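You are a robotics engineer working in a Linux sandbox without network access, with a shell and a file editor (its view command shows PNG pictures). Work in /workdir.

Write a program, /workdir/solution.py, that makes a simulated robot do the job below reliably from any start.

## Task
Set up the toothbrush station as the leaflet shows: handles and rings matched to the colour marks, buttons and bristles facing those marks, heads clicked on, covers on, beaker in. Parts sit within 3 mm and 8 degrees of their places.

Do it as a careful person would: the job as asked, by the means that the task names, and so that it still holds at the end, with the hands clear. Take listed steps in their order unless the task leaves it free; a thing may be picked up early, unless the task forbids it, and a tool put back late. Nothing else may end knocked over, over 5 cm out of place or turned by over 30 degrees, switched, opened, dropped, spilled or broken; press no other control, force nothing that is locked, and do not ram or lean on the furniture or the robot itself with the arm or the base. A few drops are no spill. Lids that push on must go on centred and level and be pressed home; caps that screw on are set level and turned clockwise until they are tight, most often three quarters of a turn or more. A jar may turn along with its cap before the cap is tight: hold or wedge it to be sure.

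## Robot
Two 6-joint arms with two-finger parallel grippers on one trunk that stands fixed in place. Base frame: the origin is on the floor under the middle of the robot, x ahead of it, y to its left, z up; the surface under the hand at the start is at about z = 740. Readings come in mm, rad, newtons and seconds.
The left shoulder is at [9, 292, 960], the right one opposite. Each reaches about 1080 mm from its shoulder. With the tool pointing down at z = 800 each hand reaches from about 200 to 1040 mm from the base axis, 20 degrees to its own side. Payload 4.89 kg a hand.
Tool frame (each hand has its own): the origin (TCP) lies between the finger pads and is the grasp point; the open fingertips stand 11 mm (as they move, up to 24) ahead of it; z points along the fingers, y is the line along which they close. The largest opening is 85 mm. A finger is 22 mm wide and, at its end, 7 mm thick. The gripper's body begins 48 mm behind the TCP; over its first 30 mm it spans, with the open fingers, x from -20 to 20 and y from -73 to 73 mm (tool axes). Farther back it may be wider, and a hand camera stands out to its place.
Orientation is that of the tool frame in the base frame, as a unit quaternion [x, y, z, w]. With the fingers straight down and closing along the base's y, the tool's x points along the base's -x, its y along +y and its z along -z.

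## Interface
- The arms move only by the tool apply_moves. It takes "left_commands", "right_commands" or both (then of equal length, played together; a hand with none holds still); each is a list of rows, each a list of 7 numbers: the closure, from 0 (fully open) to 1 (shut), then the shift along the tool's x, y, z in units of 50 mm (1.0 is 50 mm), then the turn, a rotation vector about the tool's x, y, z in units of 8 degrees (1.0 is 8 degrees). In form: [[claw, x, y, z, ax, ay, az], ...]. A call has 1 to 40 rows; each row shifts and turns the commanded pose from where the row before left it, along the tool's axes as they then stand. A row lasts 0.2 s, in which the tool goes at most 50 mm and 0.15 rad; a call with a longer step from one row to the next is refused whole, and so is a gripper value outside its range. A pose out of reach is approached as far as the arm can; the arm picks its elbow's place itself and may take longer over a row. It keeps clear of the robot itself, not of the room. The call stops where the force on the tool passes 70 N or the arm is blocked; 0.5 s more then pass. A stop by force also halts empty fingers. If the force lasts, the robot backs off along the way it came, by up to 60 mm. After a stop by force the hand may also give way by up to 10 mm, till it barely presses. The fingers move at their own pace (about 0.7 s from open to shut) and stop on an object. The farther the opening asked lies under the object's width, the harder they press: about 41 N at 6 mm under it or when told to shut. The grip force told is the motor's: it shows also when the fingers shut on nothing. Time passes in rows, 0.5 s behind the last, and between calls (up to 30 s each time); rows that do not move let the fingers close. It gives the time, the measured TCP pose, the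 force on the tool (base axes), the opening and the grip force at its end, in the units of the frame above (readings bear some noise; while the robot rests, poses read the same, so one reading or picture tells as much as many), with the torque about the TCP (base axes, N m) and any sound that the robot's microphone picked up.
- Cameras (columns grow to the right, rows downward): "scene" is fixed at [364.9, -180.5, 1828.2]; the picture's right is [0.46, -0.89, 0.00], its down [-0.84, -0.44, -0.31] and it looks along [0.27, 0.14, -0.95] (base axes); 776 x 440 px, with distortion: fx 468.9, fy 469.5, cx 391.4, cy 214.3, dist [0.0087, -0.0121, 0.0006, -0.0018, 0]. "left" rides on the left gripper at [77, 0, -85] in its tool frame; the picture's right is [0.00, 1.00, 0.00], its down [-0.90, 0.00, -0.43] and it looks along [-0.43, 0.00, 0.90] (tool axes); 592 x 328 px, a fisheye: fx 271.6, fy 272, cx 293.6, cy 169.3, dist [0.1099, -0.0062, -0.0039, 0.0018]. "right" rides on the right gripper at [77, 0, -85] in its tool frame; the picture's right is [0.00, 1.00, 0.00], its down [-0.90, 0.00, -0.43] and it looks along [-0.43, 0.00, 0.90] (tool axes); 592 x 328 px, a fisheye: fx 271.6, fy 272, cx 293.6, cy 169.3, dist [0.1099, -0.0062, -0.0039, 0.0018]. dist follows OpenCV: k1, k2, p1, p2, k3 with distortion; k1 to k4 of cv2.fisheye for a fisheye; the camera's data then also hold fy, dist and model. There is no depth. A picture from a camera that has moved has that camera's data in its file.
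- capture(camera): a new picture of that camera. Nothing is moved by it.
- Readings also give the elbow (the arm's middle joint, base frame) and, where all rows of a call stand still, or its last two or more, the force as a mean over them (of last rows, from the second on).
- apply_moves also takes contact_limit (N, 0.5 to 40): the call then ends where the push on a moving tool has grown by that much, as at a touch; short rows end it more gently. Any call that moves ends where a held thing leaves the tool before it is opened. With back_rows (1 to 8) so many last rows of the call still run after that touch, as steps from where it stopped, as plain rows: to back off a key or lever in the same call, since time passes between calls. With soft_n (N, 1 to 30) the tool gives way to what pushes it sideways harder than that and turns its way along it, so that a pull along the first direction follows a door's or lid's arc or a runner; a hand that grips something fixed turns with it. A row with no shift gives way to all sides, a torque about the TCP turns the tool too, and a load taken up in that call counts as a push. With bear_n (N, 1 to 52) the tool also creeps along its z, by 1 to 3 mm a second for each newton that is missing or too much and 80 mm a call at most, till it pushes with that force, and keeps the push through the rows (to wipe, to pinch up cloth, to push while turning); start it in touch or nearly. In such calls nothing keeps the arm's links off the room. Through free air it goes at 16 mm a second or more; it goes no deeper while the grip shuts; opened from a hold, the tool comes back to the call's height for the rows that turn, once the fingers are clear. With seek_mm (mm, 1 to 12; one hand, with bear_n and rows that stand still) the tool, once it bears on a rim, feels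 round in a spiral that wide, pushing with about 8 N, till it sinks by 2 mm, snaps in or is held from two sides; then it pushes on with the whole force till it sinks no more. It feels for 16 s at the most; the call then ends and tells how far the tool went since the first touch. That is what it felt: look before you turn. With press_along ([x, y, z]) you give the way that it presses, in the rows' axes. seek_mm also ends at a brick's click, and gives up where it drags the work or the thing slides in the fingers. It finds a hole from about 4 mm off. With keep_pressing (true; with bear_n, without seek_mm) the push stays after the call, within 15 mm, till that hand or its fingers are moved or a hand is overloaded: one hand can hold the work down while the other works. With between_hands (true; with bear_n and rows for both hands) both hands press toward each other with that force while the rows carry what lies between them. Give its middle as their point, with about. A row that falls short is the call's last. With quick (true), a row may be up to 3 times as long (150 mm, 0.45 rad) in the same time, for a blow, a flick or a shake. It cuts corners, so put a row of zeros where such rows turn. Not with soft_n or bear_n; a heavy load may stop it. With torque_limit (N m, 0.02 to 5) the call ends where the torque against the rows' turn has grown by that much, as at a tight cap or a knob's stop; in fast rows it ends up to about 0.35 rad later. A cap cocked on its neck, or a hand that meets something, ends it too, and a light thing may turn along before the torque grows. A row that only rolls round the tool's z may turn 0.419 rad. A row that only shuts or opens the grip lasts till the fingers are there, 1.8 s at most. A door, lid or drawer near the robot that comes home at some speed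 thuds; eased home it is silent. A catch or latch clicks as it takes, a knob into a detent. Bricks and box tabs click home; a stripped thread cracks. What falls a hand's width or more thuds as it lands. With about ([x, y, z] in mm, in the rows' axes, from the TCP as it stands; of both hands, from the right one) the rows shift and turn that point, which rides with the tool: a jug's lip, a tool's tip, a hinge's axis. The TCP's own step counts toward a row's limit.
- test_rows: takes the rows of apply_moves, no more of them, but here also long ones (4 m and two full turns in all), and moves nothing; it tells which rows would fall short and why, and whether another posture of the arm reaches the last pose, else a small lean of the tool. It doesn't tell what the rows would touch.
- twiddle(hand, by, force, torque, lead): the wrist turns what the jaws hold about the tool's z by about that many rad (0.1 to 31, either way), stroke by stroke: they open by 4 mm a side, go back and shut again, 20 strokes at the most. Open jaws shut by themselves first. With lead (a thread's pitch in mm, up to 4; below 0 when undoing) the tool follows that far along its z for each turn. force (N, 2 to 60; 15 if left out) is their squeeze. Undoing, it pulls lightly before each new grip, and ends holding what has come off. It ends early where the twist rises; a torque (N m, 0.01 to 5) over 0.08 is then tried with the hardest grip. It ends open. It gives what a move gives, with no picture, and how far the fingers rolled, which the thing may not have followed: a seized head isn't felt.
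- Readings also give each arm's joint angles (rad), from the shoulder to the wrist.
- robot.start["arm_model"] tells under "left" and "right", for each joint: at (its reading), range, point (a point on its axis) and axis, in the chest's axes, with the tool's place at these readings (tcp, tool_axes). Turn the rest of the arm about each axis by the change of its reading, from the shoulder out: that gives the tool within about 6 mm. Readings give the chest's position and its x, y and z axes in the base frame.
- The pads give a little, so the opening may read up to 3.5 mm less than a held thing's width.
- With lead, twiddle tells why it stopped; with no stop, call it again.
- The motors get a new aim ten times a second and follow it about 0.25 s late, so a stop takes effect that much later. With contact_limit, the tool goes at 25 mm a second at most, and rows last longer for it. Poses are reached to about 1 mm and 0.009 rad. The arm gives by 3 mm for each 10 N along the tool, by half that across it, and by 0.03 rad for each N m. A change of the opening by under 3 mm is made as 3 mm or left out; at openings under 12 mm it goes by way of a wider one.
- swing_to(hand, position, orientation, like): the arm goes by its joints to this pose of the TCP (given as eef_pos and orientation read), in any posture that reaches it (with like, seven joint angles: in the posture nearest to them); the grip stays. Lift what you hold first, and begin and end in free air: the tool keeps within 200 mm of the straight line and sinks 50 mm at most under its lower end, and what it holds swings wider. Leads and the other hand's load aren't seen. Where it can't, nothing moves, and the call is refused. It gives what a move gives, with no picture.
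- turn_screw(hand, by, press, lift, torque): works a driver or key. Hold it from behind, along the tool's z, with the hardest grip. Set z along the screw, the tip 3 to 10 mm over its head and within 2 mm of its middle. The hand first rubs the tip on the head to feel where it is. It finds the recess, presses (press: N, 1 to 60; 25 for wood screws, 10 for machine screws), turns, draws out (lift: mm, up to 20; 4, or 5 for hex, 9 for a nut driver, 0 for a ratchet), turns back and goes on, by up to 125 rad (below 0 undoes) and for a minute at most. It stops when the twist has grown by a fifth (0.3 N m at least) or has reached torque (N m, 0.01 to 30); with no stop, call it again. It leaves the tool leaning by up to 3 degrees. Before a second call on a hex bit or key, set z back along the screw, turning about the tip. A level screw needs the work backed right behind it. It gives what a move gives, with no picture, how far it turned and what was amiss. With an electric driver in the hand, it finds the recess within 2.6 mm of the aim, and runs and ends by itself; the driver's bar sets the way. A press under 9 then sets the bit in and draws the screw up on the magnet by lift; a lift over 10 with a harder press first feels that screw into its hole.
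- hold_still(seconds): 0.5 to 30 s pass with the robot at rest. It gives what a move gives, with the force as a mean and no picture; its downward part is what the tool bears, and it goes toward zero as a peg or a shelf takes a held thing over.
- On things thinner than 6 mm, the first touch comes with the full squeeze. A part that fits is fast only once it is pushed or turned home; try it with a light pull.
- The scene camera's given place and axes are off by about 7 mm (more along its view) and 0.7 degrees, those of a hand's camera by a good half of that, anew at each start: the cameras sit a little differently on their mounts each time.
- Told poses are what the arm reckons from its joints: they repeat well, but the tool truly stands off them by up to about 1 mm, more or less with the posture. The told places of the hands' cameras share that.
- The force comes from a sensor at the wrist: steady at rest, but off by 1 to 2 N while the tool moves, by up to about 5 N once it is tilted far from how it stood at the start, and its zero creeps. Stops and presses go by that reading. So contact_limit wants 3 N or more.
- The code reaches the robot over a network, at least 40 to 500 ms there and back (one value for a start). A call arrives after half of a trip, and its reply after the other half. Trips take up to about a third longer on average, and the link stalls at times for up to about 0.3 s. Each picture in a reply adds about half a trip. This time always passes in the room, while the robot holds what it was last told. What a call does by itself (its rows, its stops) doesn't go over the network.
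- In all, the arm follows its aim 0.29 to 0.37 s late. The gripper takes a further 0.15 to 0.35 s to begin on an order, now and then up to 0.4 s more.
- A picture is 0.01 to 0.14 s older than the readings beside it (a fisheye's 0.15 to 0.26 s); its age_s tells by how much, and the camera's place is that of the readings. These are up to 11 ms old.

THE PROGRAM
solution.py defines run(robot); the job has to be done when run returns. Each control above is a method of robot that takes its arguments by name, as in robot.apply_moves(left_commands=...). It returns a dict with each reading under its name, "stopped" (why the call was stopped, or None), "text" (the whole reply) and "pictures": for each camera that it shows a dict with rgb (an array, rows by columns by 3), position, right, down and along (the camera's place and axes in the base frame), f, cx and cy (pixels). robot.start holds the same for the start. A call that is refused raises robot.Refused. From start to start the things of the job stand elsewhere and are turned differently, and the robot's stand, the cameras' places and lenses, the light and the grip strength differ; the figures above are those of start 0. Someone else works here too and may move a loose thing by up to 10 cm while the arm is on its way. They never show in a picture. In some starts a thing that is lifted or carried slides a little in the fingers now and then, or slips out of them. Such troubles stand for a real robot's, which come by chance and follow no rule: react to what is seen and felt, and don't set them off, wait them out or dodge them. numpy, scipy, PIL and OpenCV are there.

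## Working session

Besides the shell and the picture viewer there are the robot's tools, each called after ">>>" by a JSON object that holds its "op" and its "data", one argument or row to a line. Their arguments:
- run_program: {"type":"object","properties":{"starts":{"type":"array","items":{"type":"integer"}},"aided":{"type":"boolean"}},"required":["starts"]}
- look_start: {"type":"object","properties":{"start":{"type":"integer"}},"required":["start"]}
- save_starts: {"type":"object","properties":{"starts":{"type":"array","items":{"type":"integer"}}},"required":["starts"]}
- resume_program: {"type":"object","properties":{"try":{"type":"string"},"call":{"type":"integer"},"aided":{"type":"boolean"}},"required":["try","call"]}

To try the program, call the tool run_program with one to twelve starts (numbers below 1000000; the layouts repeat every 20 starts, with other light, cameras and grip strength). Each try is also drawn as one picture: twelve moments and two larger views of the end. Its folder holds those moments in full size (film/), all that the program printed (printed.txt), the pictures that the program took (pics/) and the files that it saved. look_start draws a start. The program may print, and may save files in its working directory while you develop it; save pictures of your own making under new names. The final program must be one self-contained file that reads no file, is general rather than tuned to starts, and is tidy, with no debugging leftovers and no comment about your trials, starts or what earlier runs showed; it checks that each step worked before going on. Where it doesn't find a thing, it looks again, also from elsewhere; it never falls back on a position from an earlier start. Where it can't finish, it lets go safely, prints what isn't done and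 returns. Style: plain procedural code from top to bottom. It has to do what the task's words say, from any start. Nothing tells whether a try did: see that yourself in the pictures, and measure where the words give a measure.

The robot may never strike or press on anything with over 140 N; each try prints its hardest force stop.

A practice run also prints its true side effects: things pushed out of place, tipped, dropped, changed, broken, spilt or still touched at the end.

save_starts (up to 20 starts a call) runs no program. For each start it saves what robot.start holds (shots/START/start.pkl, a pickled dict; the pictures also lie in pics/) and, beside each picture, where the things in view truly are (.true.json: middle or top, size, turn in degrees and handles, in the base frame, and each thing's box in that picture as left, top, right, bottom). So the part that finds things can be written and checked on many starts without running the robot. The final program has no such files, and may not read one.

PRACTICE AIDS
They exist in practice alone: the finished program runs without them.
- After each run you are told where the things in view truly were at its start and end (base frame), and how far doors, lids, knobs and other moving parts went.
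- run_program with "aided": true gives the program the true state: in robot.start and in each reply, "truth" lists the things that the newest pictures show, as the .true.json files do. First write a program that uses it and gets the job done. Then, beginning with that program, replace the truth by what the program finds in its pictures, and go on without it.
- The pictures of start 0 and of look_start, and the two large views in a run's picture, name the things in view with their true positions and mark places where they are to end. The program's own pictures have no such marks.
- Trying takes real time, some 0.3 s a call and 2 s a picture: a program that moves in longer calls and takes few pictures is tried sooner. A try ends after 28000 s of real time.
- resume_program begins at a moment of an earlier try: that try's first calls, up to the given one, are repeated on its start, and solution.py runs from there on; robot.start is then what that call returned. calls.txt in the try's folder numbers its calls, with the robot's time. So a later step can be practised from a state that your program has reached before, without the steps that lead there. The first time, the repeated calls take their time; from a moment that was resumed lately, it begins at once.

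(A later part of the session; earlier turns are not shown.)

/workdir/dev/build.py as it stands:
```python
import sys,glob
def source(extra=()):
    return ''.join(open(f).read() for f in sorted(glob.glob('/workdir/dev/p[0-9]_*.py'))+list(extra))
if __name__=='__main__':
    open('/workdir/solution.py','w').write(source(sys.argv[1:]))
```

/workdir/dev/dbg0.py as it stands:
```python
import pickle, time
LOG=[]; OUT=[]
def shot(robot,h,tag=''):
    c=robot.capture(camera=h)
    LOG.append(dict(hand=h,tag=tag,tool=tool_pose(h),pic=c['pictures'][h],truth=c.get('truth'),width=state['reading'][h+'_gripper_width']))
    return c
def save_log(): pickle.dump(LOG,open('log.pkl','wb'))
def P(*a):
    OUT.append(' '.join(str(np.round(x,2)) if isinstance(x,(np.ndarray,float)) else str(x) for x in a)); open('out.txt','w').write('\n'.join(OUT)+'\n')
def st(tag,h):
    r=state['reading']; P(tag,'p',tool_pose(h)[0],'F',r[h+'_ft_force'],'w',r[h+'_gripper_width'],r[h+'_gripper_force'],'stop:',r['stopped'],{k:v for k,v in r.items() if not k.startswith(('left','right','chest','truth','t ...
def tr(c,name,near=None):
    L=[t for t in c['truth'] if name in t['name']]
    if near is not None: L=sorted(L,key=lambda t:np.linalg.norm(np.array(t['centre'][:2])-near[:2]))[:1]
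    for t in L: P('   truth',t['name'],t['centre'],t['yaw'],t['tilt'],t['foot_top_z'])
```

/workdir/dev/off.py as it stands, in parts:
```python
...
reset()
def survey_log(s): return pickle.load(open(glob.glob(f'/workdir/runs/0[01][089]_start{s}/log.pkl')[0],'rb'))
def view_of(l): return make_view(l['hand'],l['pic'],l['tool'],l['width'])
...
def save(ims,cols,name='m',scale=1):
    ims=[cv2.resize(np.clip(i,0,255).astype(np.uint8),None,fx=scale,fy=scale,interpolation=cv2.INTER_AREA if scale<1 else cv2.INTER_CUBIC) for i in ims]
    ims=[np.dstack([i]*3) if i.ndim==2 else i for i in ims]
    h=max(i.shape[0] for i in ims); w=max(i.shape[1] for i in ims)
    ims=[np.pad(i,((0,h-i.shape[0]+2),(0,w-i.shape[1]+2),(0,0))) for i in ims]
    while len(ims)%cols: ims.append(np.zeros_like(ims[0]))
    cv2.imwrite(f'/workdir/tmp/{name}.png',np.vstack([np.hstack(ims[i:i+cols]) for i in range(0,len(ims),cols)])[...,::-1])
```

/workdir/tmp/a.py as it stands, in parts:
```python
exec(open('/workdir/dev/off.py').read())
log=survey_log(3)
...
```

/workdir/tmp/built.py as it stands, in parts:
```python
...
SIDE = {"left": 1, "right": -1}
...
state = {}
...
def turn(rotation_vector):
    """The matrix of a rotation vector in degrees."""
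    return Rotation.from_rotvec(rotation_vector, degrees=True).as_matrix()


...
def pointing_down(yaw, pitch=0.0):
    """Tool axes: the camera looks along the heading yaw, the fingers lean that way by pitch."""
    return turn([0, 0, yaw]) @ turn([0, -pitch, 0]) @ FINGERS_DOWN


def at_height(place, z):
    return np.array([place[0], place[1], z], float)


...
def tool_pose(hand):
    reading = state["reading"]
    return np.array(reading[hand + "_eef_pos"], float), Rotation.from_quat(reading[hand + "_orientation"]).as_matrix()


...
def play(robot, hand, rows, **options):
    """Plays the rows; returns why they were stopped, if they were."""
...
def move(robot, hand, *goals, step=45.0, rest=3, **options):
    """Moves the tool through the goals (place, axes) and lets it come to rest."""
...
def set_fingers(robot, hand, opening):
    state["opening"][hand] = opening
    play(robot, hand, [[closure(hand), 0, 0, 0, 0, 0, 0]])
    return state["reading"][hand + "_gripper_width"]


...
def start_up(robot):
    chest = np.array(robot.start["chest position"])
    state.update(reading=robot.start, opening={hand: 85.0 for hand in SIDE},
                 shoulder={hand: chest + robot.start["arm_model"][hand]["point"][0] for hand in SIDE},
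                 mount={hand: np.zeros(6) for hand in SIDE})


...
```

View /workdir/tmp/m.png

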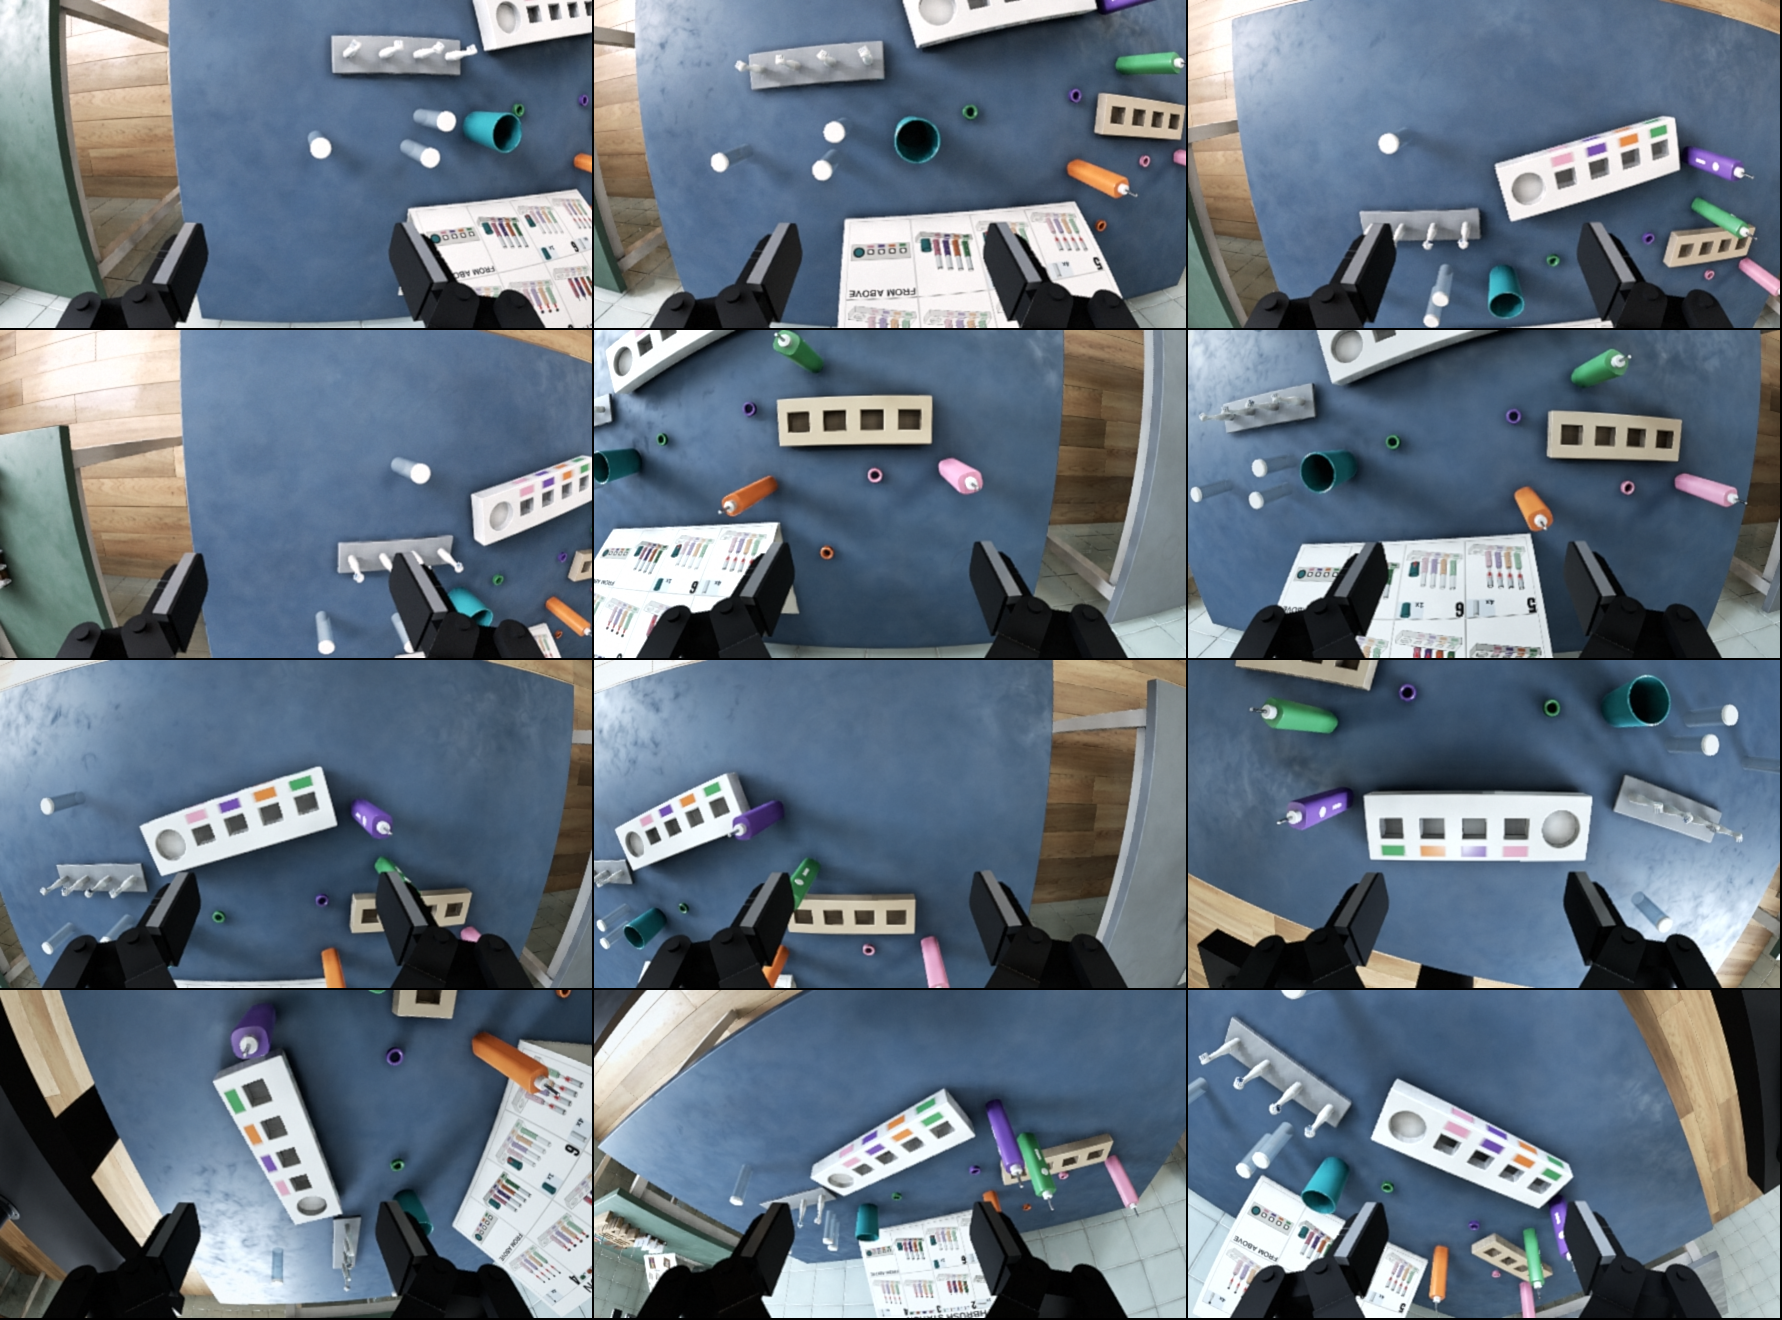

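```bash
cd /workdir && ls runs runs/007_start0; cat runs/007_start0/calls.txt | cut -c1-150 | tail -20; cat runs/007_start0/out.txt 2>/dev/null | tail -30; python3 - <<'E'
import json,glob
T={}
for f in glob.glob('shots/0/**/*.true.json',recursive=True):
    d=json.load(open(f))
    d=d if isinstance(d,list) else d.get('things',d)
    for t in d: T[t['name'],tuple(t['centre'])]=t
for t in T.values(): print(t['name'],t['centre'],t['yaw'])
E
```

```text
runs:
002_start1
003_start0
004_start0
005_start0
006_start0
007_start0
008_start1
008_start7
009_start0
009_start10
009_start2
009_start3
009_start4
009_start5
009_start6
009_start8
009_start9
010_start11
010_start12
010_start13
010_start14
010_start15
010_start16
010_start17
010_start18
010_start19

runs/007_start0:
calls.txt
film
film.png
log.pkl
out.txt
pics
printed.txt
solution.py
36 69.1 s capture
37 71.1 s apply_moves
38 76.1 s apply_moves
39 76.2 s capture
40 77.5 s apply_moves
41 79.5 s apply_moves
42 79.6 s capture
43 81.9 s apply_moves
44 83.5 s apply_moves
45 84.8 s apply_moves
46 84.9 s capture
47 85.8 s apply_moves
48 85.8 s capture
49 89.2 s apply_moves
50 89.2 s capture
51 91.7 s apply_moves
52 91.8 s capture
53 93.3 s apply_moves
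54 95.3 s apply_moves
55 95.4 s capture
   truth orange brush handle [695.0, 406.0, 815.0] -119.0 0 [740.0, 889.0]
lift p [ 695.4  405.9 1029.5] F [0.3, 0.8, -1.1] M [-0.1, 0.06, -0.02] w 27.4 34.1 stop: None {}
   truth orange brush handle [696.0, 407.0, 984.0] -119.0 0 [909.0, 1059.0]
over p [505.2 -88.1 900.4] F [3.0, -1.1, 1.7] M [-0.28, -0.11, 0.0] w 27.0 32.4 stop: None {}
   truth orange brush handle [519.0, -98.0, 861.0] -41.0 43 [796.0, 927.0]
in p [506.  -86.4 880.5] F [0.7, -0.1, -0.1] M [-0.06, 0.01, -0.01] w 27.0 33.3 stop: stopped in row 7 (left hand): the force on the tool changed by as much as was asked; the commanded pose now lies on the row's line, as far along as the tool got {}
seek p [513.4 -91.6 869.9] F [1.9, -0.5, 1.9] M [-0.14, 0.04, 0.0] w 27.0 33.6 stop: stopped in row 3 (left hand): it sank and bears again, or is held from two sides; the commanded pose is now the measured one {'the left tool went since the first touch': [7.4, -5.0, -10.2]}
2.967, -2.967]
the left tool went since the first touch: [7.4, -5.0, -10.2]
chest position: [-0.1, -0.1, 960.2]
chest axes: [[1.0, 0.0, 0.0], [0.0, 1.0, 0.0], [0.0, 0.0, 1.0]]
stopped in row 3 (left hand): it sank and bears again, or is held from two sides; the commanded pose is now the measured one
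   truth orange brush handle [530.0, -104.0, 835.0] -41.0 55 [779.0, 891.0]
open p [513.4 -91.6 869.9] F [0.5, 0.9, 0.6] M [-0.14, 0.08, 0.0] w 42.2 0.0 stop: None {}
   truth orange brush handle [555.0, -125.0, 813.0] -47.0 54 [756.0, 871.0]
   truth charging base [552.0, -123.0, 757.0] -37.0 0 [740.0, 774.0]
want [504.5 -86.6   0. ]
pink at p [826.6 -69.3 893.2] F [-0.3, 1.0, 0.0] M [-0.14, -0.05, 0.0] w 46.0 0.1 stop: None {}
grip p [826.7 -69.2 893.4] F [-0.5, 0.8, -0.5] M [-0.12, -0.07, 0.0] w 17.9 0.2 stop: None {}
   truth pink brush handle [842.0, -69.0, 814.0] -14.0 0 [740.0, 889.0]
lift p [826.2 -68.  904.5] F [-0.2, 0.8, 1.0] M [-0.1, -0.03, -0.01] w 17.9 0.1 stop: None {}
   truth pink brush handle [842.0, -69.0, 814.0] -14.0 0 [740.0, 889.0]
over p [ 595.  -153.4  899.8] F [0.4, 1.4, 0.5] M [-0.2, 0.06, -0.01] w 17.9 0.0 stop: None {}
   truth pink brush handle [842.0, -69.0, 814.0] -14.0 0 [740.0, 889.0]
in p [ 595.4 -153.9  858.5] F [-0.2, 0.7, 1.0] M [-0.09, -0.03, 0.01] w 17.9 0.0 stop: None {}
   truth pink brush handle [842.0, -69.0, 814.0] -14.0 0 [740.0, 889.0]
open p [ 595.4 -153.9  858.5] F [-0.2, 0.8, 1.0] M [-0.11, -0.04, 0.0] w 42.2 0.1 stop: None {}
   truth pink brush handle [842.0, -69.0, 814.0] -14.0 0 [740.0, 889.0]
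   truth charging base [552.0, -123.0, 757.0] -37.0 0 [740.0, 774.0]
want [ 595.3 -153.9    0. ]
charging base [552.0, -123.0, 757.0] -37.0
green brush handle [609.0, 42.0, 814.0] 41.0
green ring [526.0, 142.0, 744.0] -73.0
clear brush cover [760.0, -373.0, 782.0] -142.0
orange brush handle [695.0, 406.0, 814.0] -121.0
orange ring [606.0, 449.0, 744.0] 129.0
clear brush cover [729.0, -421.0, 782.0] -94.0
purple brush handle [538.0, 92.0, 814.0] -80.0
purple ring [666.0, 52.0, 744.0] -85.0
clear brush cover [750.0, -154.0, 782.0] -67.0
pink brush handle [842.0, -69.0, 814.0] -14.0
pink ring [767.0, 167.0, 744.0] 62.0
clear brush cover [823.0, -432.0, 782.0] 92.0
teal rinse beaker [751.0, -258.0, 781.0] 98.0
brush head [642.0, -307.0, 783.0] -69.0
brush head [638.0, -361.0, 783.0] -134.0
```

>>> {"op": "look_start", "data": {
  "start": 0
}}

```text
clock: 0.0
left_eef_pos: [554.7, 78.5, 1046.5]
left_orientation: [0.0, 1.0, 0.0, 0.0]
left_ft_force: [0.0, 0.0, 0.0]
left_moment: [0.0, 0.0, 0.0]
left_gripper_width: 85.1
left_gripper_force: 0.0
left_joint angles: [0.379, 0.244, 0.0, 1.541, 1.785, 1.571, 0.379]
left_elbow: [152.9, 375.1, 1371.7]
right_eef_pos: [634.4, -368.3, 1032.9]
right_orientation: [0.0, 1.0, -0.002, 0.001]
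right_ft_force: [0.0, 0.0, 0.0]
right_moment: [0.0, 0.0, 0.0]
right_gripper_width: 85.1
right_gripper_force: 0.1
right_joint angles: [-0.143, 0.194, 0.0, 1.641, 1.836, 1.573, -0.143]
right_elbow: [142.1, -425.1, 1377.0]
chest position: [-0.1, -0.1, 960.2]
chest axes: [[1.0, -0.0002, 0.0], [0.0002, 1.0, 0.0], [0.0, 0.0, 1.0]]
pictures: runs/011_start0/pics/000_scene.png, runs/011_start0/pics/000_right.png, runs/011_start0/pics/000_left.png
```

View /workdir/runs/011_start0/pics/000_scene.png

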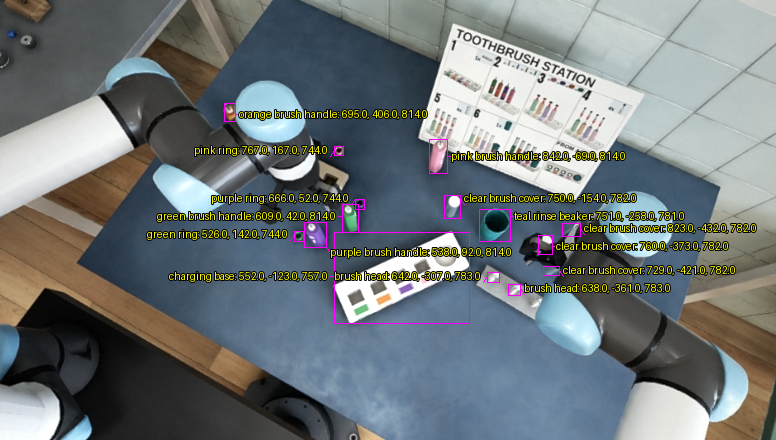

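```bash
cd /workdir && cat > tmp/t1.py <<'E'

def T(robot,name,near=None,cam='scene'):
    c=robot.capture(camera=cam)
    L=[t for t in c['truth'] if name in t['name']]
    if near is not None: L=sorted(L,key=lambda t:np.linalg.norm(np.array(t['centre'][:2])-near[:2]))[:1]
    for t in L: P('   truth',t['name'],t['centre'],t['yaw'],t['tilt'],t['foot_top_z'])
    return L[0] if L else None
def park(robot,h): move(robot,h,(at_height(tool_pose(h)[0],1060),tool_pose(h)[1]),(np.array([480,520*SIDE[h],1080.]),pointing_down(0)),rest=0)
def vert(robot,h,z,**o):
    p,R=tool_pose(h); return move(robot,h,(at_height(p,z),R),**o)
def peck(robot,h,xy,R,z_rim,z_end,lim=4,d=1.0):
    for k,off in enumerate([(0,0)]+[(r*d*np.cos(a),r*d*np.sin(a)) for r in (1,2) for a in np.arange(6*r)*np.pi/3/r]):
        move(robot,h,(at_height(xy[:2]+off,z_rim+3),R),step=30)
        s=move(robot,h,(at_height(xy[:2]+off,z_end),R),step=1.5,contact_limit=lim); st('peck %d'%k,h)
        if tool_pose(h)[0][2]<z_rim-3: return True
        vert(robot,h,z_rim+3)
def run(robot):
    start_up(robot)
    park(robot,'right'); h='left'
    B=np.array([552.,-123,774]); by=-37; S=B+turn([0,0,by])@[-60,0,0]
    H=np.array([695.,406,860]); R=pointing_down(-121)
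    set_fingers(robot,h,46)
    move(robot,h,(at_height(H,1046),R),(at_height(H,930),R),(H,R)); set_fingers(robot,h,18); st('grip',h)
    vert(robot,h,1040); R=pointing_down(by)
    move(robot,h,(at_height(S,1040),R),(at_height(S,905),R)); st('over',h); shot(robot,h,'handle over'); T(robot,'orange brush',cam=h)
    peck(robot,h,S,R,894,872); T(robot,'orange brush',cam=h); shot(robot,h,'handle in')
    set_fingers(robot,h,46); vert(robot,h,1000); shot(robot,h,'handle done'); T(robot,'orange brush',cam=h); P('want',S)
    # ring
    G=np.array([606.,449,740]); R=pointing_down(0)
    set_fingers(robot,h,36)
    move(robot,h,(at_height(G,1040),R),(at_height(G,800),R)); shot(robot,h,'ring before')
    move(robot,h,(at_height(G,755),R),step=1.5,contact_limit=4); st('table touch',h)
    vert(robot,h,tool_pose(h)[0][2]+3.5); st('ring at',h); shot(robot,h,'ring at')
    set_fingers(robot,h,19); st('ring grip',h); shot(robot,h,'ring grip')
    vert(robot,h,1040); st('ring up',h); shot(robot,h,'ring up'); T(robot,'orange ring',cam=h)
    R=pointing_down(by)
    move(robot,h,(at_height(S,1040),R),(at_height(S,945),R)); st('over',h); shot(robot,h,'ring over'); T(robot,'orange',cam=h)
    save_log()
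E
python3 dev/build.py dev/dbg0.py tmp/t1.py
```

```text
(no output)
```

>>> {"op": "run_program", "data": {
  "starts": [0],
  "aided": true
}}

```text
start 0: the program ran to its end; ended at 50 s after 30 calls; force stops 0; side effects: tb ring orange is still touched; picture: runs/012_start0/film.png
truly, at the start (base frame, mm): charging base middle [552.0, -123.0, 757.0], turned -37.0 degrees; green brush handle middle [609.0, 42.0, 814.0], turned 41.0 degrees; green ring middle [526.0, 142.0, 744.0], turned -73.0 degrees; clear brush cover middle [760.0, -373.0, 782.0], turned -142.0 degrees; orange brush handle middle [695.0, 406.0, 814.0], turned -121.0 degrees; orange ring middle [606.0, 449.0, 744.0], turned 129.0 degrees; clear brush cover middle [729.0, -421.0, 782.0], turned -94.0 degrees; purple brush handle middle [538.0, 92.0, 814.0], turned -80.0 degrees; purple ring middle [666.0, 52.0, 744.0], turned -85.0 degrees; clear brush cover middle [750.0, -154.0, 782.0], turned -67.0 degrees; pink brush handle middle [842.0, -69.0, 814.0], turned -14.0 degrees; pink ring middle [767.0, 167.0, 744.0], turned 62.0 degrees; clear brush cover middle [823.0, -432.0, 782.0], turned 92.0 degrees; teal rinse beaker middle [751.0, -258.0, 781.0], turned 98.0 degrees; brush head middle [642.0, -307.0, 783.0], turned -69.0 degrees; brush head middle [638.0, -361.0, 783.0], turned -134.0 degrees
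truly, at the end (base frame, mm): charging base middle [552.0, -123.0, 757.0], turned -37.0 degrees; green brush handle middle [609.0, 42.0, 814.0], turned 41.0 degrees; green ring middle [526.0, 142.0, 744.0], turned -73.0 degrees; clear brush cover middle [760.0, -373.0, 782.0], turned -142.0 degrees; orange brush handle middle [504.0, -87.0, 828.0], turned -37.0 degrees; orange ring middle [506.0, -88.0, 926.0], turned 92.0 degrees; clear brush cover middle [729.0, -421.0, 782.0], turned -94.0 degrees; purple brush handle middle [538.0, 92.0, 814.0], turned -80.0 degrees; purple ring middle [666.0, 52.0, 744.0], turned -85.0 degrees; clear brush cover middle [750.0, -154.0, 782.0], turned -67.0 degrees; pink brush handle middle [842.0, -69.0, 814.0], turned -14.0 degrees; pink ring middle [767.0, 167.0, 744.0], turned 62.0 degrees; clear brush cover middle [823.0, -432.0, 782.0], turned 92.0 degrees; teal rinse beaker middle [751.0, -258.0, 781.0], turned 98.0 degrees; brush head middle [642.0, -307.0, 783.0], turned -69.0 degrees; brush head middle [638.0, -361.0, 783.0], turned -134.0 degrees
```

```bash
cd /workdir && cat runs/012_start0/out.txt; cat > tmp/show.py <<'E'
exec(open('/workdir/dev/off.py').read())
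log=pickle.load(open(sys.argv[1]+'/log.pkl','rb'))
x0,x1=int(sys.argv[2]),int(sys.argv[3]); sc=float(sys.argv[4]); cols=int(sys.argv[5])
ims=[]
for l in log:
    if len(sys.argv)>6 and not any(k in l['tag'] for k in sys.argv[6:]): continue
    im=np.ascontiguousarray(l['pic']['rgb'][:,x0:x1]); cv2.putText(im,l['tag'],(2,12),0,.4,(255,255,0),1); ims.append(im)
save(ims,cols,scale=sc)
E
python3 tmp/show.py runs/012_start0 170 420 1.6 4
```

```text
grip p [695.  405.8 860.2] F [0.1, 0.5, 0.2] w 27.0 39.7 stop: None {}
over p [505.  -86.8 903.5] F [0.4, -0.4, -0.9] w 27.0 40.3 stop: None {}
   truth orange brush handle [505.0, -87.0, 858.0] -37.0 0 [783.0, 932.0]
peck 0 p [504.1 -87.4 874.1] F [-0.1, 0.9, 0.4] w 27.0 40.6 stop: stopped in row 18 (left hand): the force on the tool changed by as much as was asked; the commanded pose now lies on the row's line, as far along as the tool got {}
   truth orange brush handle [504.0, -87.0, 829.0] -36.0 0 [754.0, 903.0]
   truth orange brush handle [504.0, -87.0, 828.0] -37.0 0 [754.0, 903.0]
want [504.08 -86.89 774.  ]
table touch p [605.3 448.6 763. ] F [0.2, 0.8, 0.5] w 36.1 0.0 stop: stopped in row 27 (left hand): the force on the tool changed by as much as was asked; the commanded pose now lies on the row's line, as far along as the tool got {}
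ring at p [605.4 448.4 766.2] F [-0.2, 0.3, -0.4] w 36.1 0.0 stop: None {}
ring grip p [605.4 448.4 766.2] F [-0.1, 0.2, -0.2] w 22.4 19.1 stop: None {}
ring up p [ 606.1  450.  1040.3] F [0.1, 0.8, 0.6] w 22.4 18.7 stop: None {}
   truth orange ring [607.0, 450.0, 1018.0] 129.0 0 [1014.0, 1023.0]
over p [504.7 -87.2 947.4] F [0.3, 0.3, 0.4] w 22.4 19.1 stop: None {}
   truth orange brush handle [504.0, -87.0, 828.0] -37.0 0 [754.0, 903.0]
   truth orange ring [506.0, -88.0, 926.0] 92.0 1 [921.0, 930.0]
```

View /workdir/tmp/m.png

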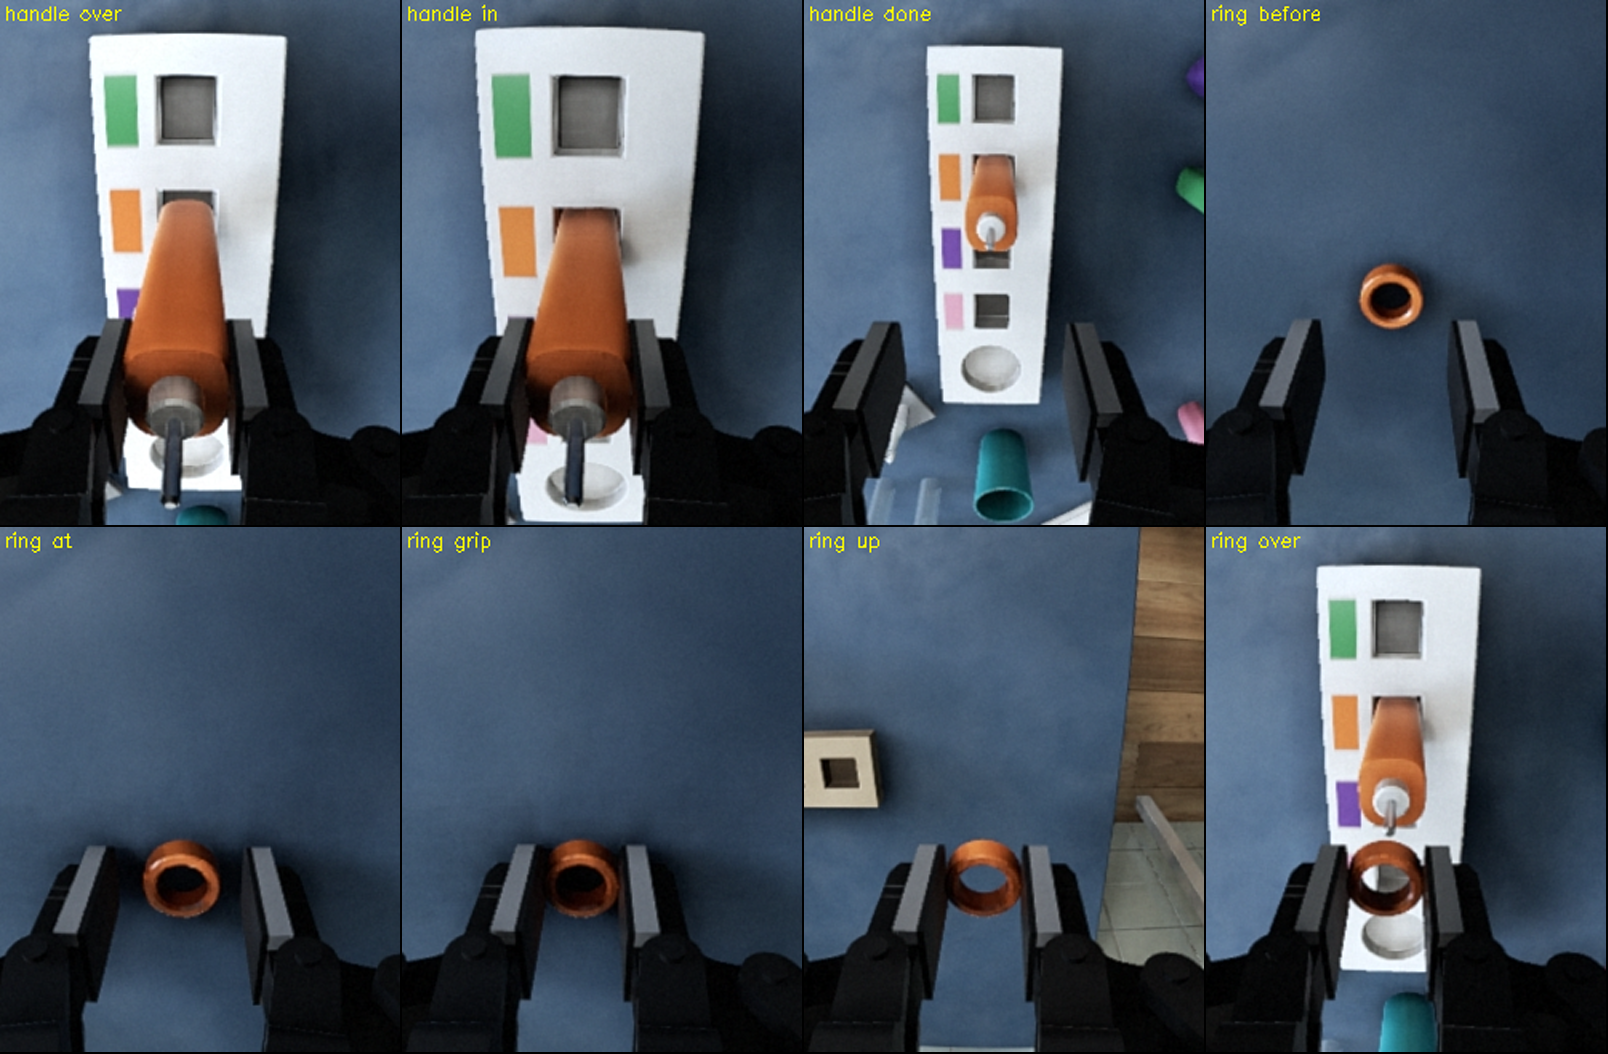

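```bash
cd /workdir && tail -3 runs/012_start0/calls.txt; sed -n '1,/^def run/p' tmp/t1.py | head -n -1 > tmp/t0.py; cat > tmp/t2.py <<'E'
def run(robot):
    start_up2(robot)
    h='left'; state['opening'][h]=19
    B=np.array([552.,-123,774]); by=-37; S=B+turn([0,0,by])@[-60,0,0]; R=pointing_down(by)
    vert(robot,h,915); shot(robot,h,'ring on shaft'); st('ring',h); T(robot,'orange',cam=h)
    vert(robot,h,897,step=1.5,contact_limit=4); st('ring down',h); shot(robot,h,'ring down'); T(robot,'orange r',cam=h)
    if tool_pose(h)[0][2]>903:
        p=tool_pose(h)[0]; vert(robot,h,p[2]+2)
        peck(robot,h,p+[-1.5,1,0],R,907.7,897)
    set_fingers(robot,h,34); vert(robot,h,960); shot(robot,h,'ring done'); T(robot,'orange',cam=h)
    park(robot,h); h='right'
    G=np.array([642.,-307,780])+turn([0,0,-69])@[0,1,0]; R=pointing_down(-69)
    set_fingers(robot,h,34)
    move(robot,h,(at_height(G,1040),R),(at_height(G,870),R)); shot(robot,h,'head before')
    move(robot,h,(G,R),step=10,contact_limit=4); st('head at',h); shot(robot,h,'head at')
    set_fingers(robot,h,0); st('head grip',h); shot(robot,h,'head grip')
    for k in range(4):
        vert(robot,h,780+2*k+2); st('pull',h)
    vert(robot,h,1040); st('head up',h); shot(robot,h,'head up'); T(robot,'head',tool_pose(h)[0],cam=h)
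    R=pointing_down(by)
    move(robot,h,(at_height(S,1040),R),(at_height(S,945),R)); st('over',h); shot(robot,h,'head over'); T(robot,'head',S,cam=h)
    save_log()
E
cat >> tmp/t0.py <<'E'
def start_up2(robot):
    s=robot.start
    state.update(reading=s, opening={hand: 85.0 for hand in SIDE},shoulder={h:np.array([9.,292*SIDE[h],960]) for h in SIDE},mount={hand: np.zeros(6) for hand in SIDE})
    if 'left_eef_pos' not in s: state['reading']=robot.hold_still(seconds=.5)
E
python3 -c "
exec(open('/workdir/dev/off.py').read()); print(state['shoulder'])"; python3 dev/build.py dev/dbg0.py tmp/t0.py tmp/t2.py
```

```text
28 49.7 s apply_moves
29 49.8 s capture
30 49.8 s capture
{'left': array([ 59.9, 419.9, 960.2]), 'right': array([  59.9, -420.1,  960.2])}
```

>>> {"op": "resume_program", "data": {
  "try": "012_start0",
  "call": 28,
  "aided": true
}}

```text
start 0: the program ran to its end; ended at 87 s after 28 calls; force stops 0; side effects: tb head0 is still touched; picture: runs/013_start0/film.png
truly, at the start (base frame, mm): charging base middle [552.0, -123.0, 757.0], turned -37.0 degrees; green brush handle middle [609.0, 42.0, 814.0], turned 41.0 degrees; green ring middle [526.0, 142.0, 744.0], turned -73.0 degrees; clear brush cover middle [760.0, -373.0, 782.0], turned -142.0 degrees; orange brush handle middle [695.0, 406.0, 814.0], turned -121.0 degrees; orange ring middle [606.0, 449.0, 744.0], turned 129.0 degrees; clear brush cover middle [729.0, -421.0, 782.0], turned -94.0 degrees; purple brush handle middle [538.0, 92.0, 814.0], turned -80.0 degrees; purple ring middle [666.0, 52.0, 744.0], turned -85.0 degrees; clear brush cover middle [750.0, -154.0, 782.0], turned -67.0 degrees; pink brush handle middle [842.0, -69.0, 814.0],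 turned -14.0 degrees; pink ring middle [767.0, 167.0, 744.0], turned 62.0 degrees; clear brush cover middle [823.0, -432.0, 782.0], turned 92.0 degrees; teal rinse beaker middle [751.0, -258.0, 781.0], turned 98.0 degrees; brush head middle [642.0, -307.0, 783.0], turned -69.0 degrees; brush head middle [638.0, -361.0, 783.0], turned -134.0 degrees
truly, at the end (base frame, mm): charging base middle [552.0, -123.0, 757.0], turned -37.0 degrees; green brush handle middle [609.0, 42.0, 814.0], turned 41.0 degrees; green ring middle [526.0, 142.0, 744.0], turned -73.0 degrees; clear brush cover middle [760.0, -373.0, 782.0], turned -142.0 degrees; orange brush handle middle [504.0, -87.0, 828.0], turned -36.0 degrees; orange ring middle [504.0, -87.0, 876.0], turned 92.0 degrees; clear brush cover middle [729.0, -421.0, 782.0], turned -94.0 degrees; purple brush handle middle [538.0, 92.0, 814.0], turned -80.0 degrees; purple ring middle [666.0, 52.0, 744.0], turned -85.0 degrees; clear brush cover middle [750.0, -154.0, 782.0], turned -67.0 degrees; pink brush handle middle [842.0, -69.0, 814.0], turned -14.0 degrees; pink ring middle [767.0, 167.0, 744.0], turned 62.0 degrees; clear brush cover middle [823.0, -432.0, 782.0], turned 92.0 degrees; teal rinse beaker middle [751.0, -258.0, 781.0], turned 98.0 degrees; brush head middle [504.0, -87.0, 948.0], turned -37.0 degrees; brush head middle [638.0, -361.0, 783.0], turned -134.0 degrees
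```

```bash
cd /workdir && cut -c1-170 runs/013_start0/out.txt; tail -3 runs/013_start0/calls.txt; python3 tmp/show.py runs/013_start0 170 420 1.6 4
```

```text
ring p [505.3 -87.4 915.2] F [0.2, 0.7, 0.9] w 22.4 18.7 stop: None {}
   truth orange brush handle [504.0, -87.0, 828.0] -37.0 0 [754.0, 903.0]
   truth orange ring [506.0, -88.0, 893.0] 92.0 1 [889.0, 898.0]
ring down p [505.5 -87.7 898.3] F [0.1, 0.6, 3.2] w 22.4 18.8 stop: None {}
   truth orange ring [506.0, -89.0, 877.0] 92.0 1 [872.0, 881.0]
   truth orange brush handle [504.0, -87.0, 828.0] -36.0 0 [754.0, 903.0]
   truth orange ring [504.0, -87.0, 876.0] 92.0 0 [872.0, 881.0]
head at p [ 642.9 -306.2  780.2] F [0.3, 0.0, 0.5] w 33.8 0.1 stop: None {}
head grip p [ 642.9 -306.2  780.3] F [0.0, -0.1, 0.8] w 13.7 40.7 stop: None {}
pull p [ 643.  -306.3  782.5] F [0.3, -0.1, -0.1] w 13.7 40.6 stop: None {}
pull p [ 642.8 -306.4  783.5] F [-0.2, 0.1, -0.8] w 13.7 40.6 stop: None {}
pull p [ 642.9 -306.4  786.5] F [0.2, -0.3, -0.2] w 13.7 40.9 stop: None {}
pull p [ 642.9 -306.3  787.5] F [-0.2, 0.1, -0.1] w 13.7 40.4 stop: None {}
head up p [ 642.  -306.2 1040.3] F [0.3, -0.2, -0.2] w 13.7 41.0 stop: None {}
   truth brush head [641.0, -307.0, 1043.0] -69.0 0 [1008.0, 1078.0]
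over p [503.9 -86.6 945. ] F [0.3, -0.4, -0.1] w 13.7 40.3 stop: None {}
   truth brush head [504.0, -87.0, 948.0] -37.0 0 [913.0, 983.0]
54 86.5 s apply_moves
55 86.6 s capture
56 86.7 s capture
```

View /workdir/tmp/m.png

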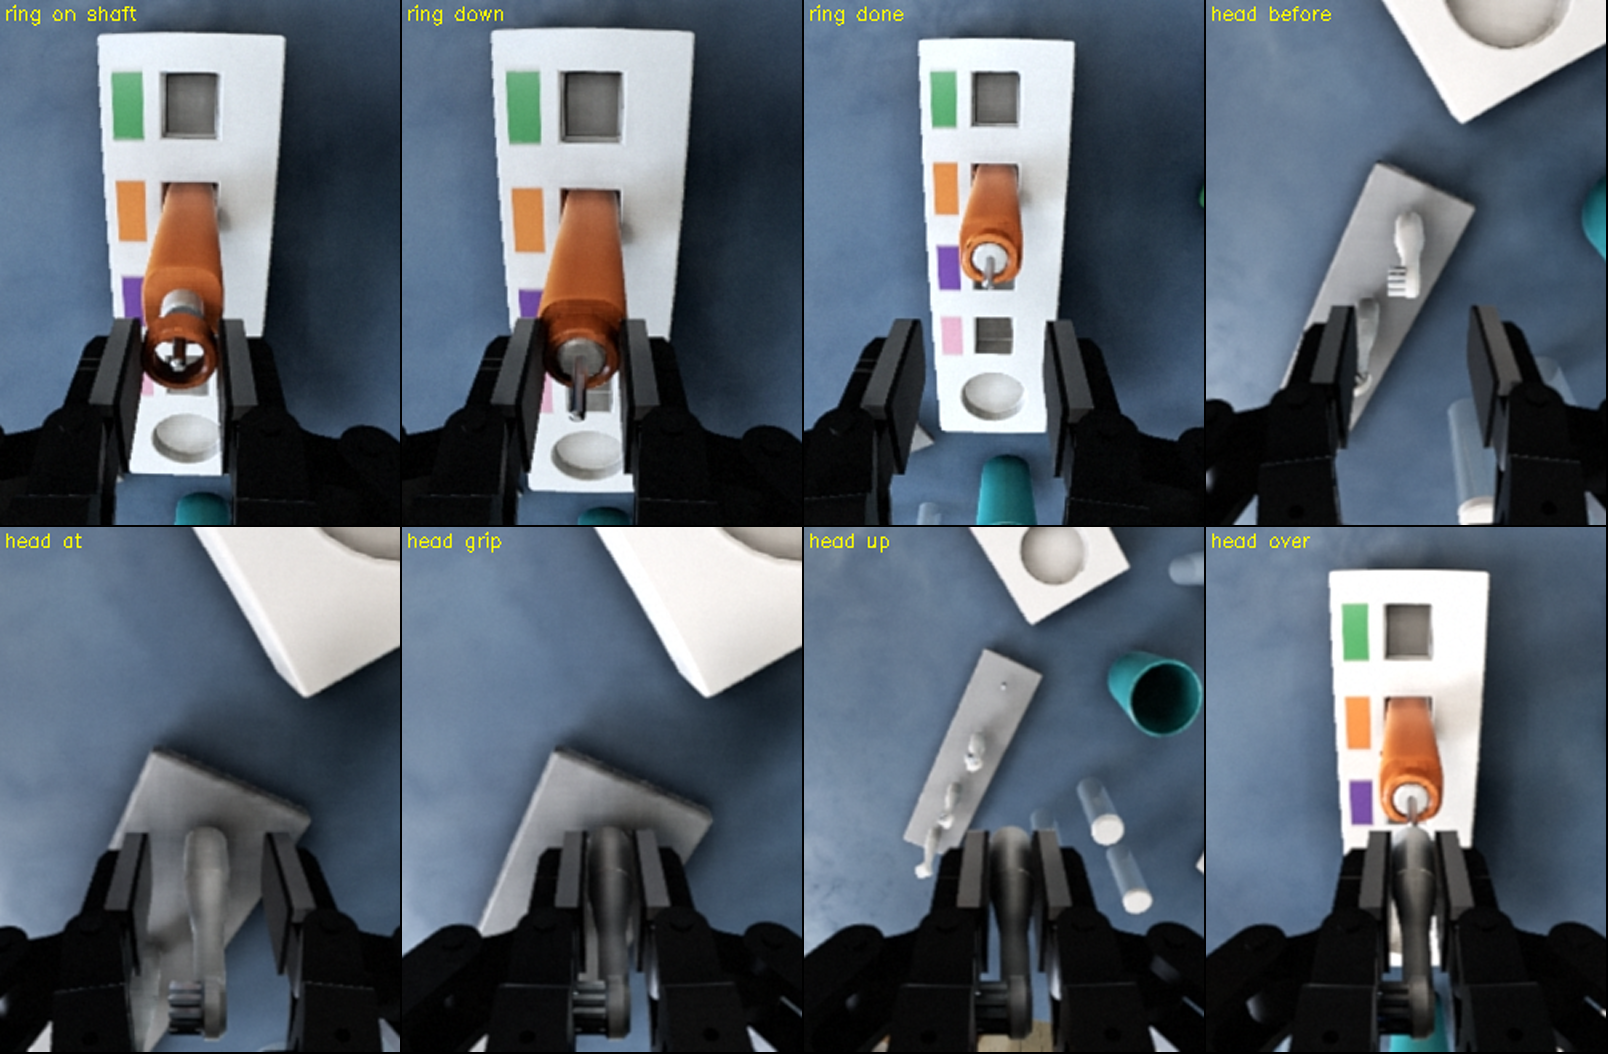

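```bash
cd /workdir && sed -i 's/np.array(\[9.,292\*SIDE\[h\],960\])/np.array([60.,420*SIDE[h],960])/' tmp/t0.py && cat > tmp/t2.py <<'E'
def run(robot):
    start_up2(robot)
    h='right'; state['opening'][h]=0
    B=np.array([552.,-123,774]); by=-37; S=B+turn([0,0,by])@[-60,0,0]; R=pointing_down(by)
    move(robot,h,(at_height(S,937),R)); shot(robot,h,'head just over')
    move(robot,h,(at_height(S,905),R),step=1.5,contact_limit=4); st('head touch',h); shot(robot,h,'head touch'); T(robot,'head',S,cam=h)
    for k in range(14):
        play(robot,h,[[1,0,0,1.5/50,0,0,0]]+[[1,0,0,0,0,0,0]]*2); st('push',h); T(robot,'head',S,cam=h)
        if state['reading'][h+'_ft_force'][2]>45: break
    shot(robot,h,'head pushed')
    z=tool_pose(h)[0][2]
    for k in range(10):
        play(robot,h,[[1,0,0,-2/50,0,0,0]]+[[1,0,0,0,0,0,0]]*2); st('pull',h)
        if state['reading'][h+'_ft_force'][2]<-2: break
    T(robot,'head',S,cam=h)
    set_fingers(robot,h,34); vert(robot,h,1010); shot(robot,h,'head done'); T(robot,'head',S,cam=h); T(robot,'orange',cam=h)
    # cover
    G=np.array([750.,-154,815]); R=pointing_down(0)
    set_fingers(robot,h,44)
    move(robot,h,(at_height(tool_pose(h)[0],1060),tool_pose(h)[1]),(at_height(G,1060),R),(at_height(G,880),R)); shot(robot,h,'cover before')
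    move(robot,h,(G,R),step=10,contact_limit=4); st('cover at',h); shot(robot,h,'cover at')
    set_fingers(robot,h,22); st('cover grip',h); shot(robot,h,'cover grip')
    vert(robot,h,1060); st('cover up',h); shot(robot,h,'cover up'); T(robot,'cover',tool_pose(h)[0],cam=h)
    R=pointing_down(by)
    move(robot,h,(at_height(S,1060),R),(at_height(S,1037),R)); st('over',h); shot(robot,h,'cover over'); T(robot,'cover',S,cam=h)
    save_log()
E
python3 dev/build.py dev/dbg0.py tmp/t0.py tmp/t2.py
```

```text
(no output)
```

>>> {"op": "resume_program", "data": {
  "try": "013_start0",
  "call": 54,
  "aided": true
}}

```text
start 0: the program ran to its end; ended at 142 s after 63 calls; force stops 0; side effects: tb cover2 is still touched; picture: runs/014_start0/film.png
truly, at the start (base frame, mm): charging base middle [552.0, -123.0, 757.0], turned -37.0 degrees; green brush handle middle [609.0, 42.0, 814.0], turned 41.0 degrees; green ring middle [526.0, 142.0, 744.0], turned -73.0 degrees; clear brush cover middle [760.0, -373.0, 782.0], turned -142.0 degrees; orange brush handle middle [695.0, 406.0, 814.0], turned -121.0 degrees; orange ring middle [606.0, 449.0, 744.0], turned 129.0 degrees; clear brush cover middle [729.0, -421.0, 782.0], turned -94.0 degrees; purple brush handle middle [538.0, 92.0, 814.0], turned -80.0 degrees; purple ring middle [666.0, 52.0, 744.0], turned -85.0 degrees; clear brush cover middle [750.0, -154.0, 782.0], turned -67.0 degrees; pink brush handle middle [842.0, -69.0, 814.0], turned -14.0 degrees; pink ring middle [767.0, 167.0, 744.0], turned 62.0 degrees; clear brush cover middle [823.0, -432.0, 782.0], turned 92.0 degrees; teal rinse beaker middle [751.0, -258.0, 781.0], turned 98.0 degrees; brush head middle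 [642.0, -307.0, 783.0], turned -69.0 degrees; brush head middle [638.0, -361.0, 783.0], turned -134.0 degrees
truly, at the end (base frame, mm): charging base middle [552.0, -123.0, 757.0], turned -37.0 degrees; green brush handle middle [609.0, 42.0, 814.0], turned 41.0 degrees; green ring middle [526.0, 142.0, 744.0], turned -73.0 degrees; clear brush cover middle [760.0, -373.0, 782.0], turned -142.0 degrees; orange brush handle middle [504.0, -87.0, 828.0], turned -36.0 degrees; orange ring middle [504.0, -87.0, 876.0], turned 93.0 degrees; clear brush cover middle [729.0, -421.0, 782.0], turned -94.0 degrees; purple brush handle middle [538.0, 92.0, 814.0], turned -80.0 degrees; purple ring middle [666.0, 52.0, 744.0], turned -85.0 degrees; clear brush cover middle [505.0, -87.0, 1002.0], turned -104.0 degrees; pink brush handle middle [842.0, -69.0, 814.0], turned -14.0 degrees; pink ring middle [767.0, 167.0, 744.0], turned 62.0 degrees; clear brush cover middle [823.0, -432.0, 782.0], turned 92.0 degrees; teal rinse beaker middle [751.0, -258.0, 781.0], turned 98.0 degrees; brush head middle [504.0, -87.0, 922.0], turned -38.0 degrees; brush head middle [638.0, -361.0, 783.0], turned -134.0 degrees
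```

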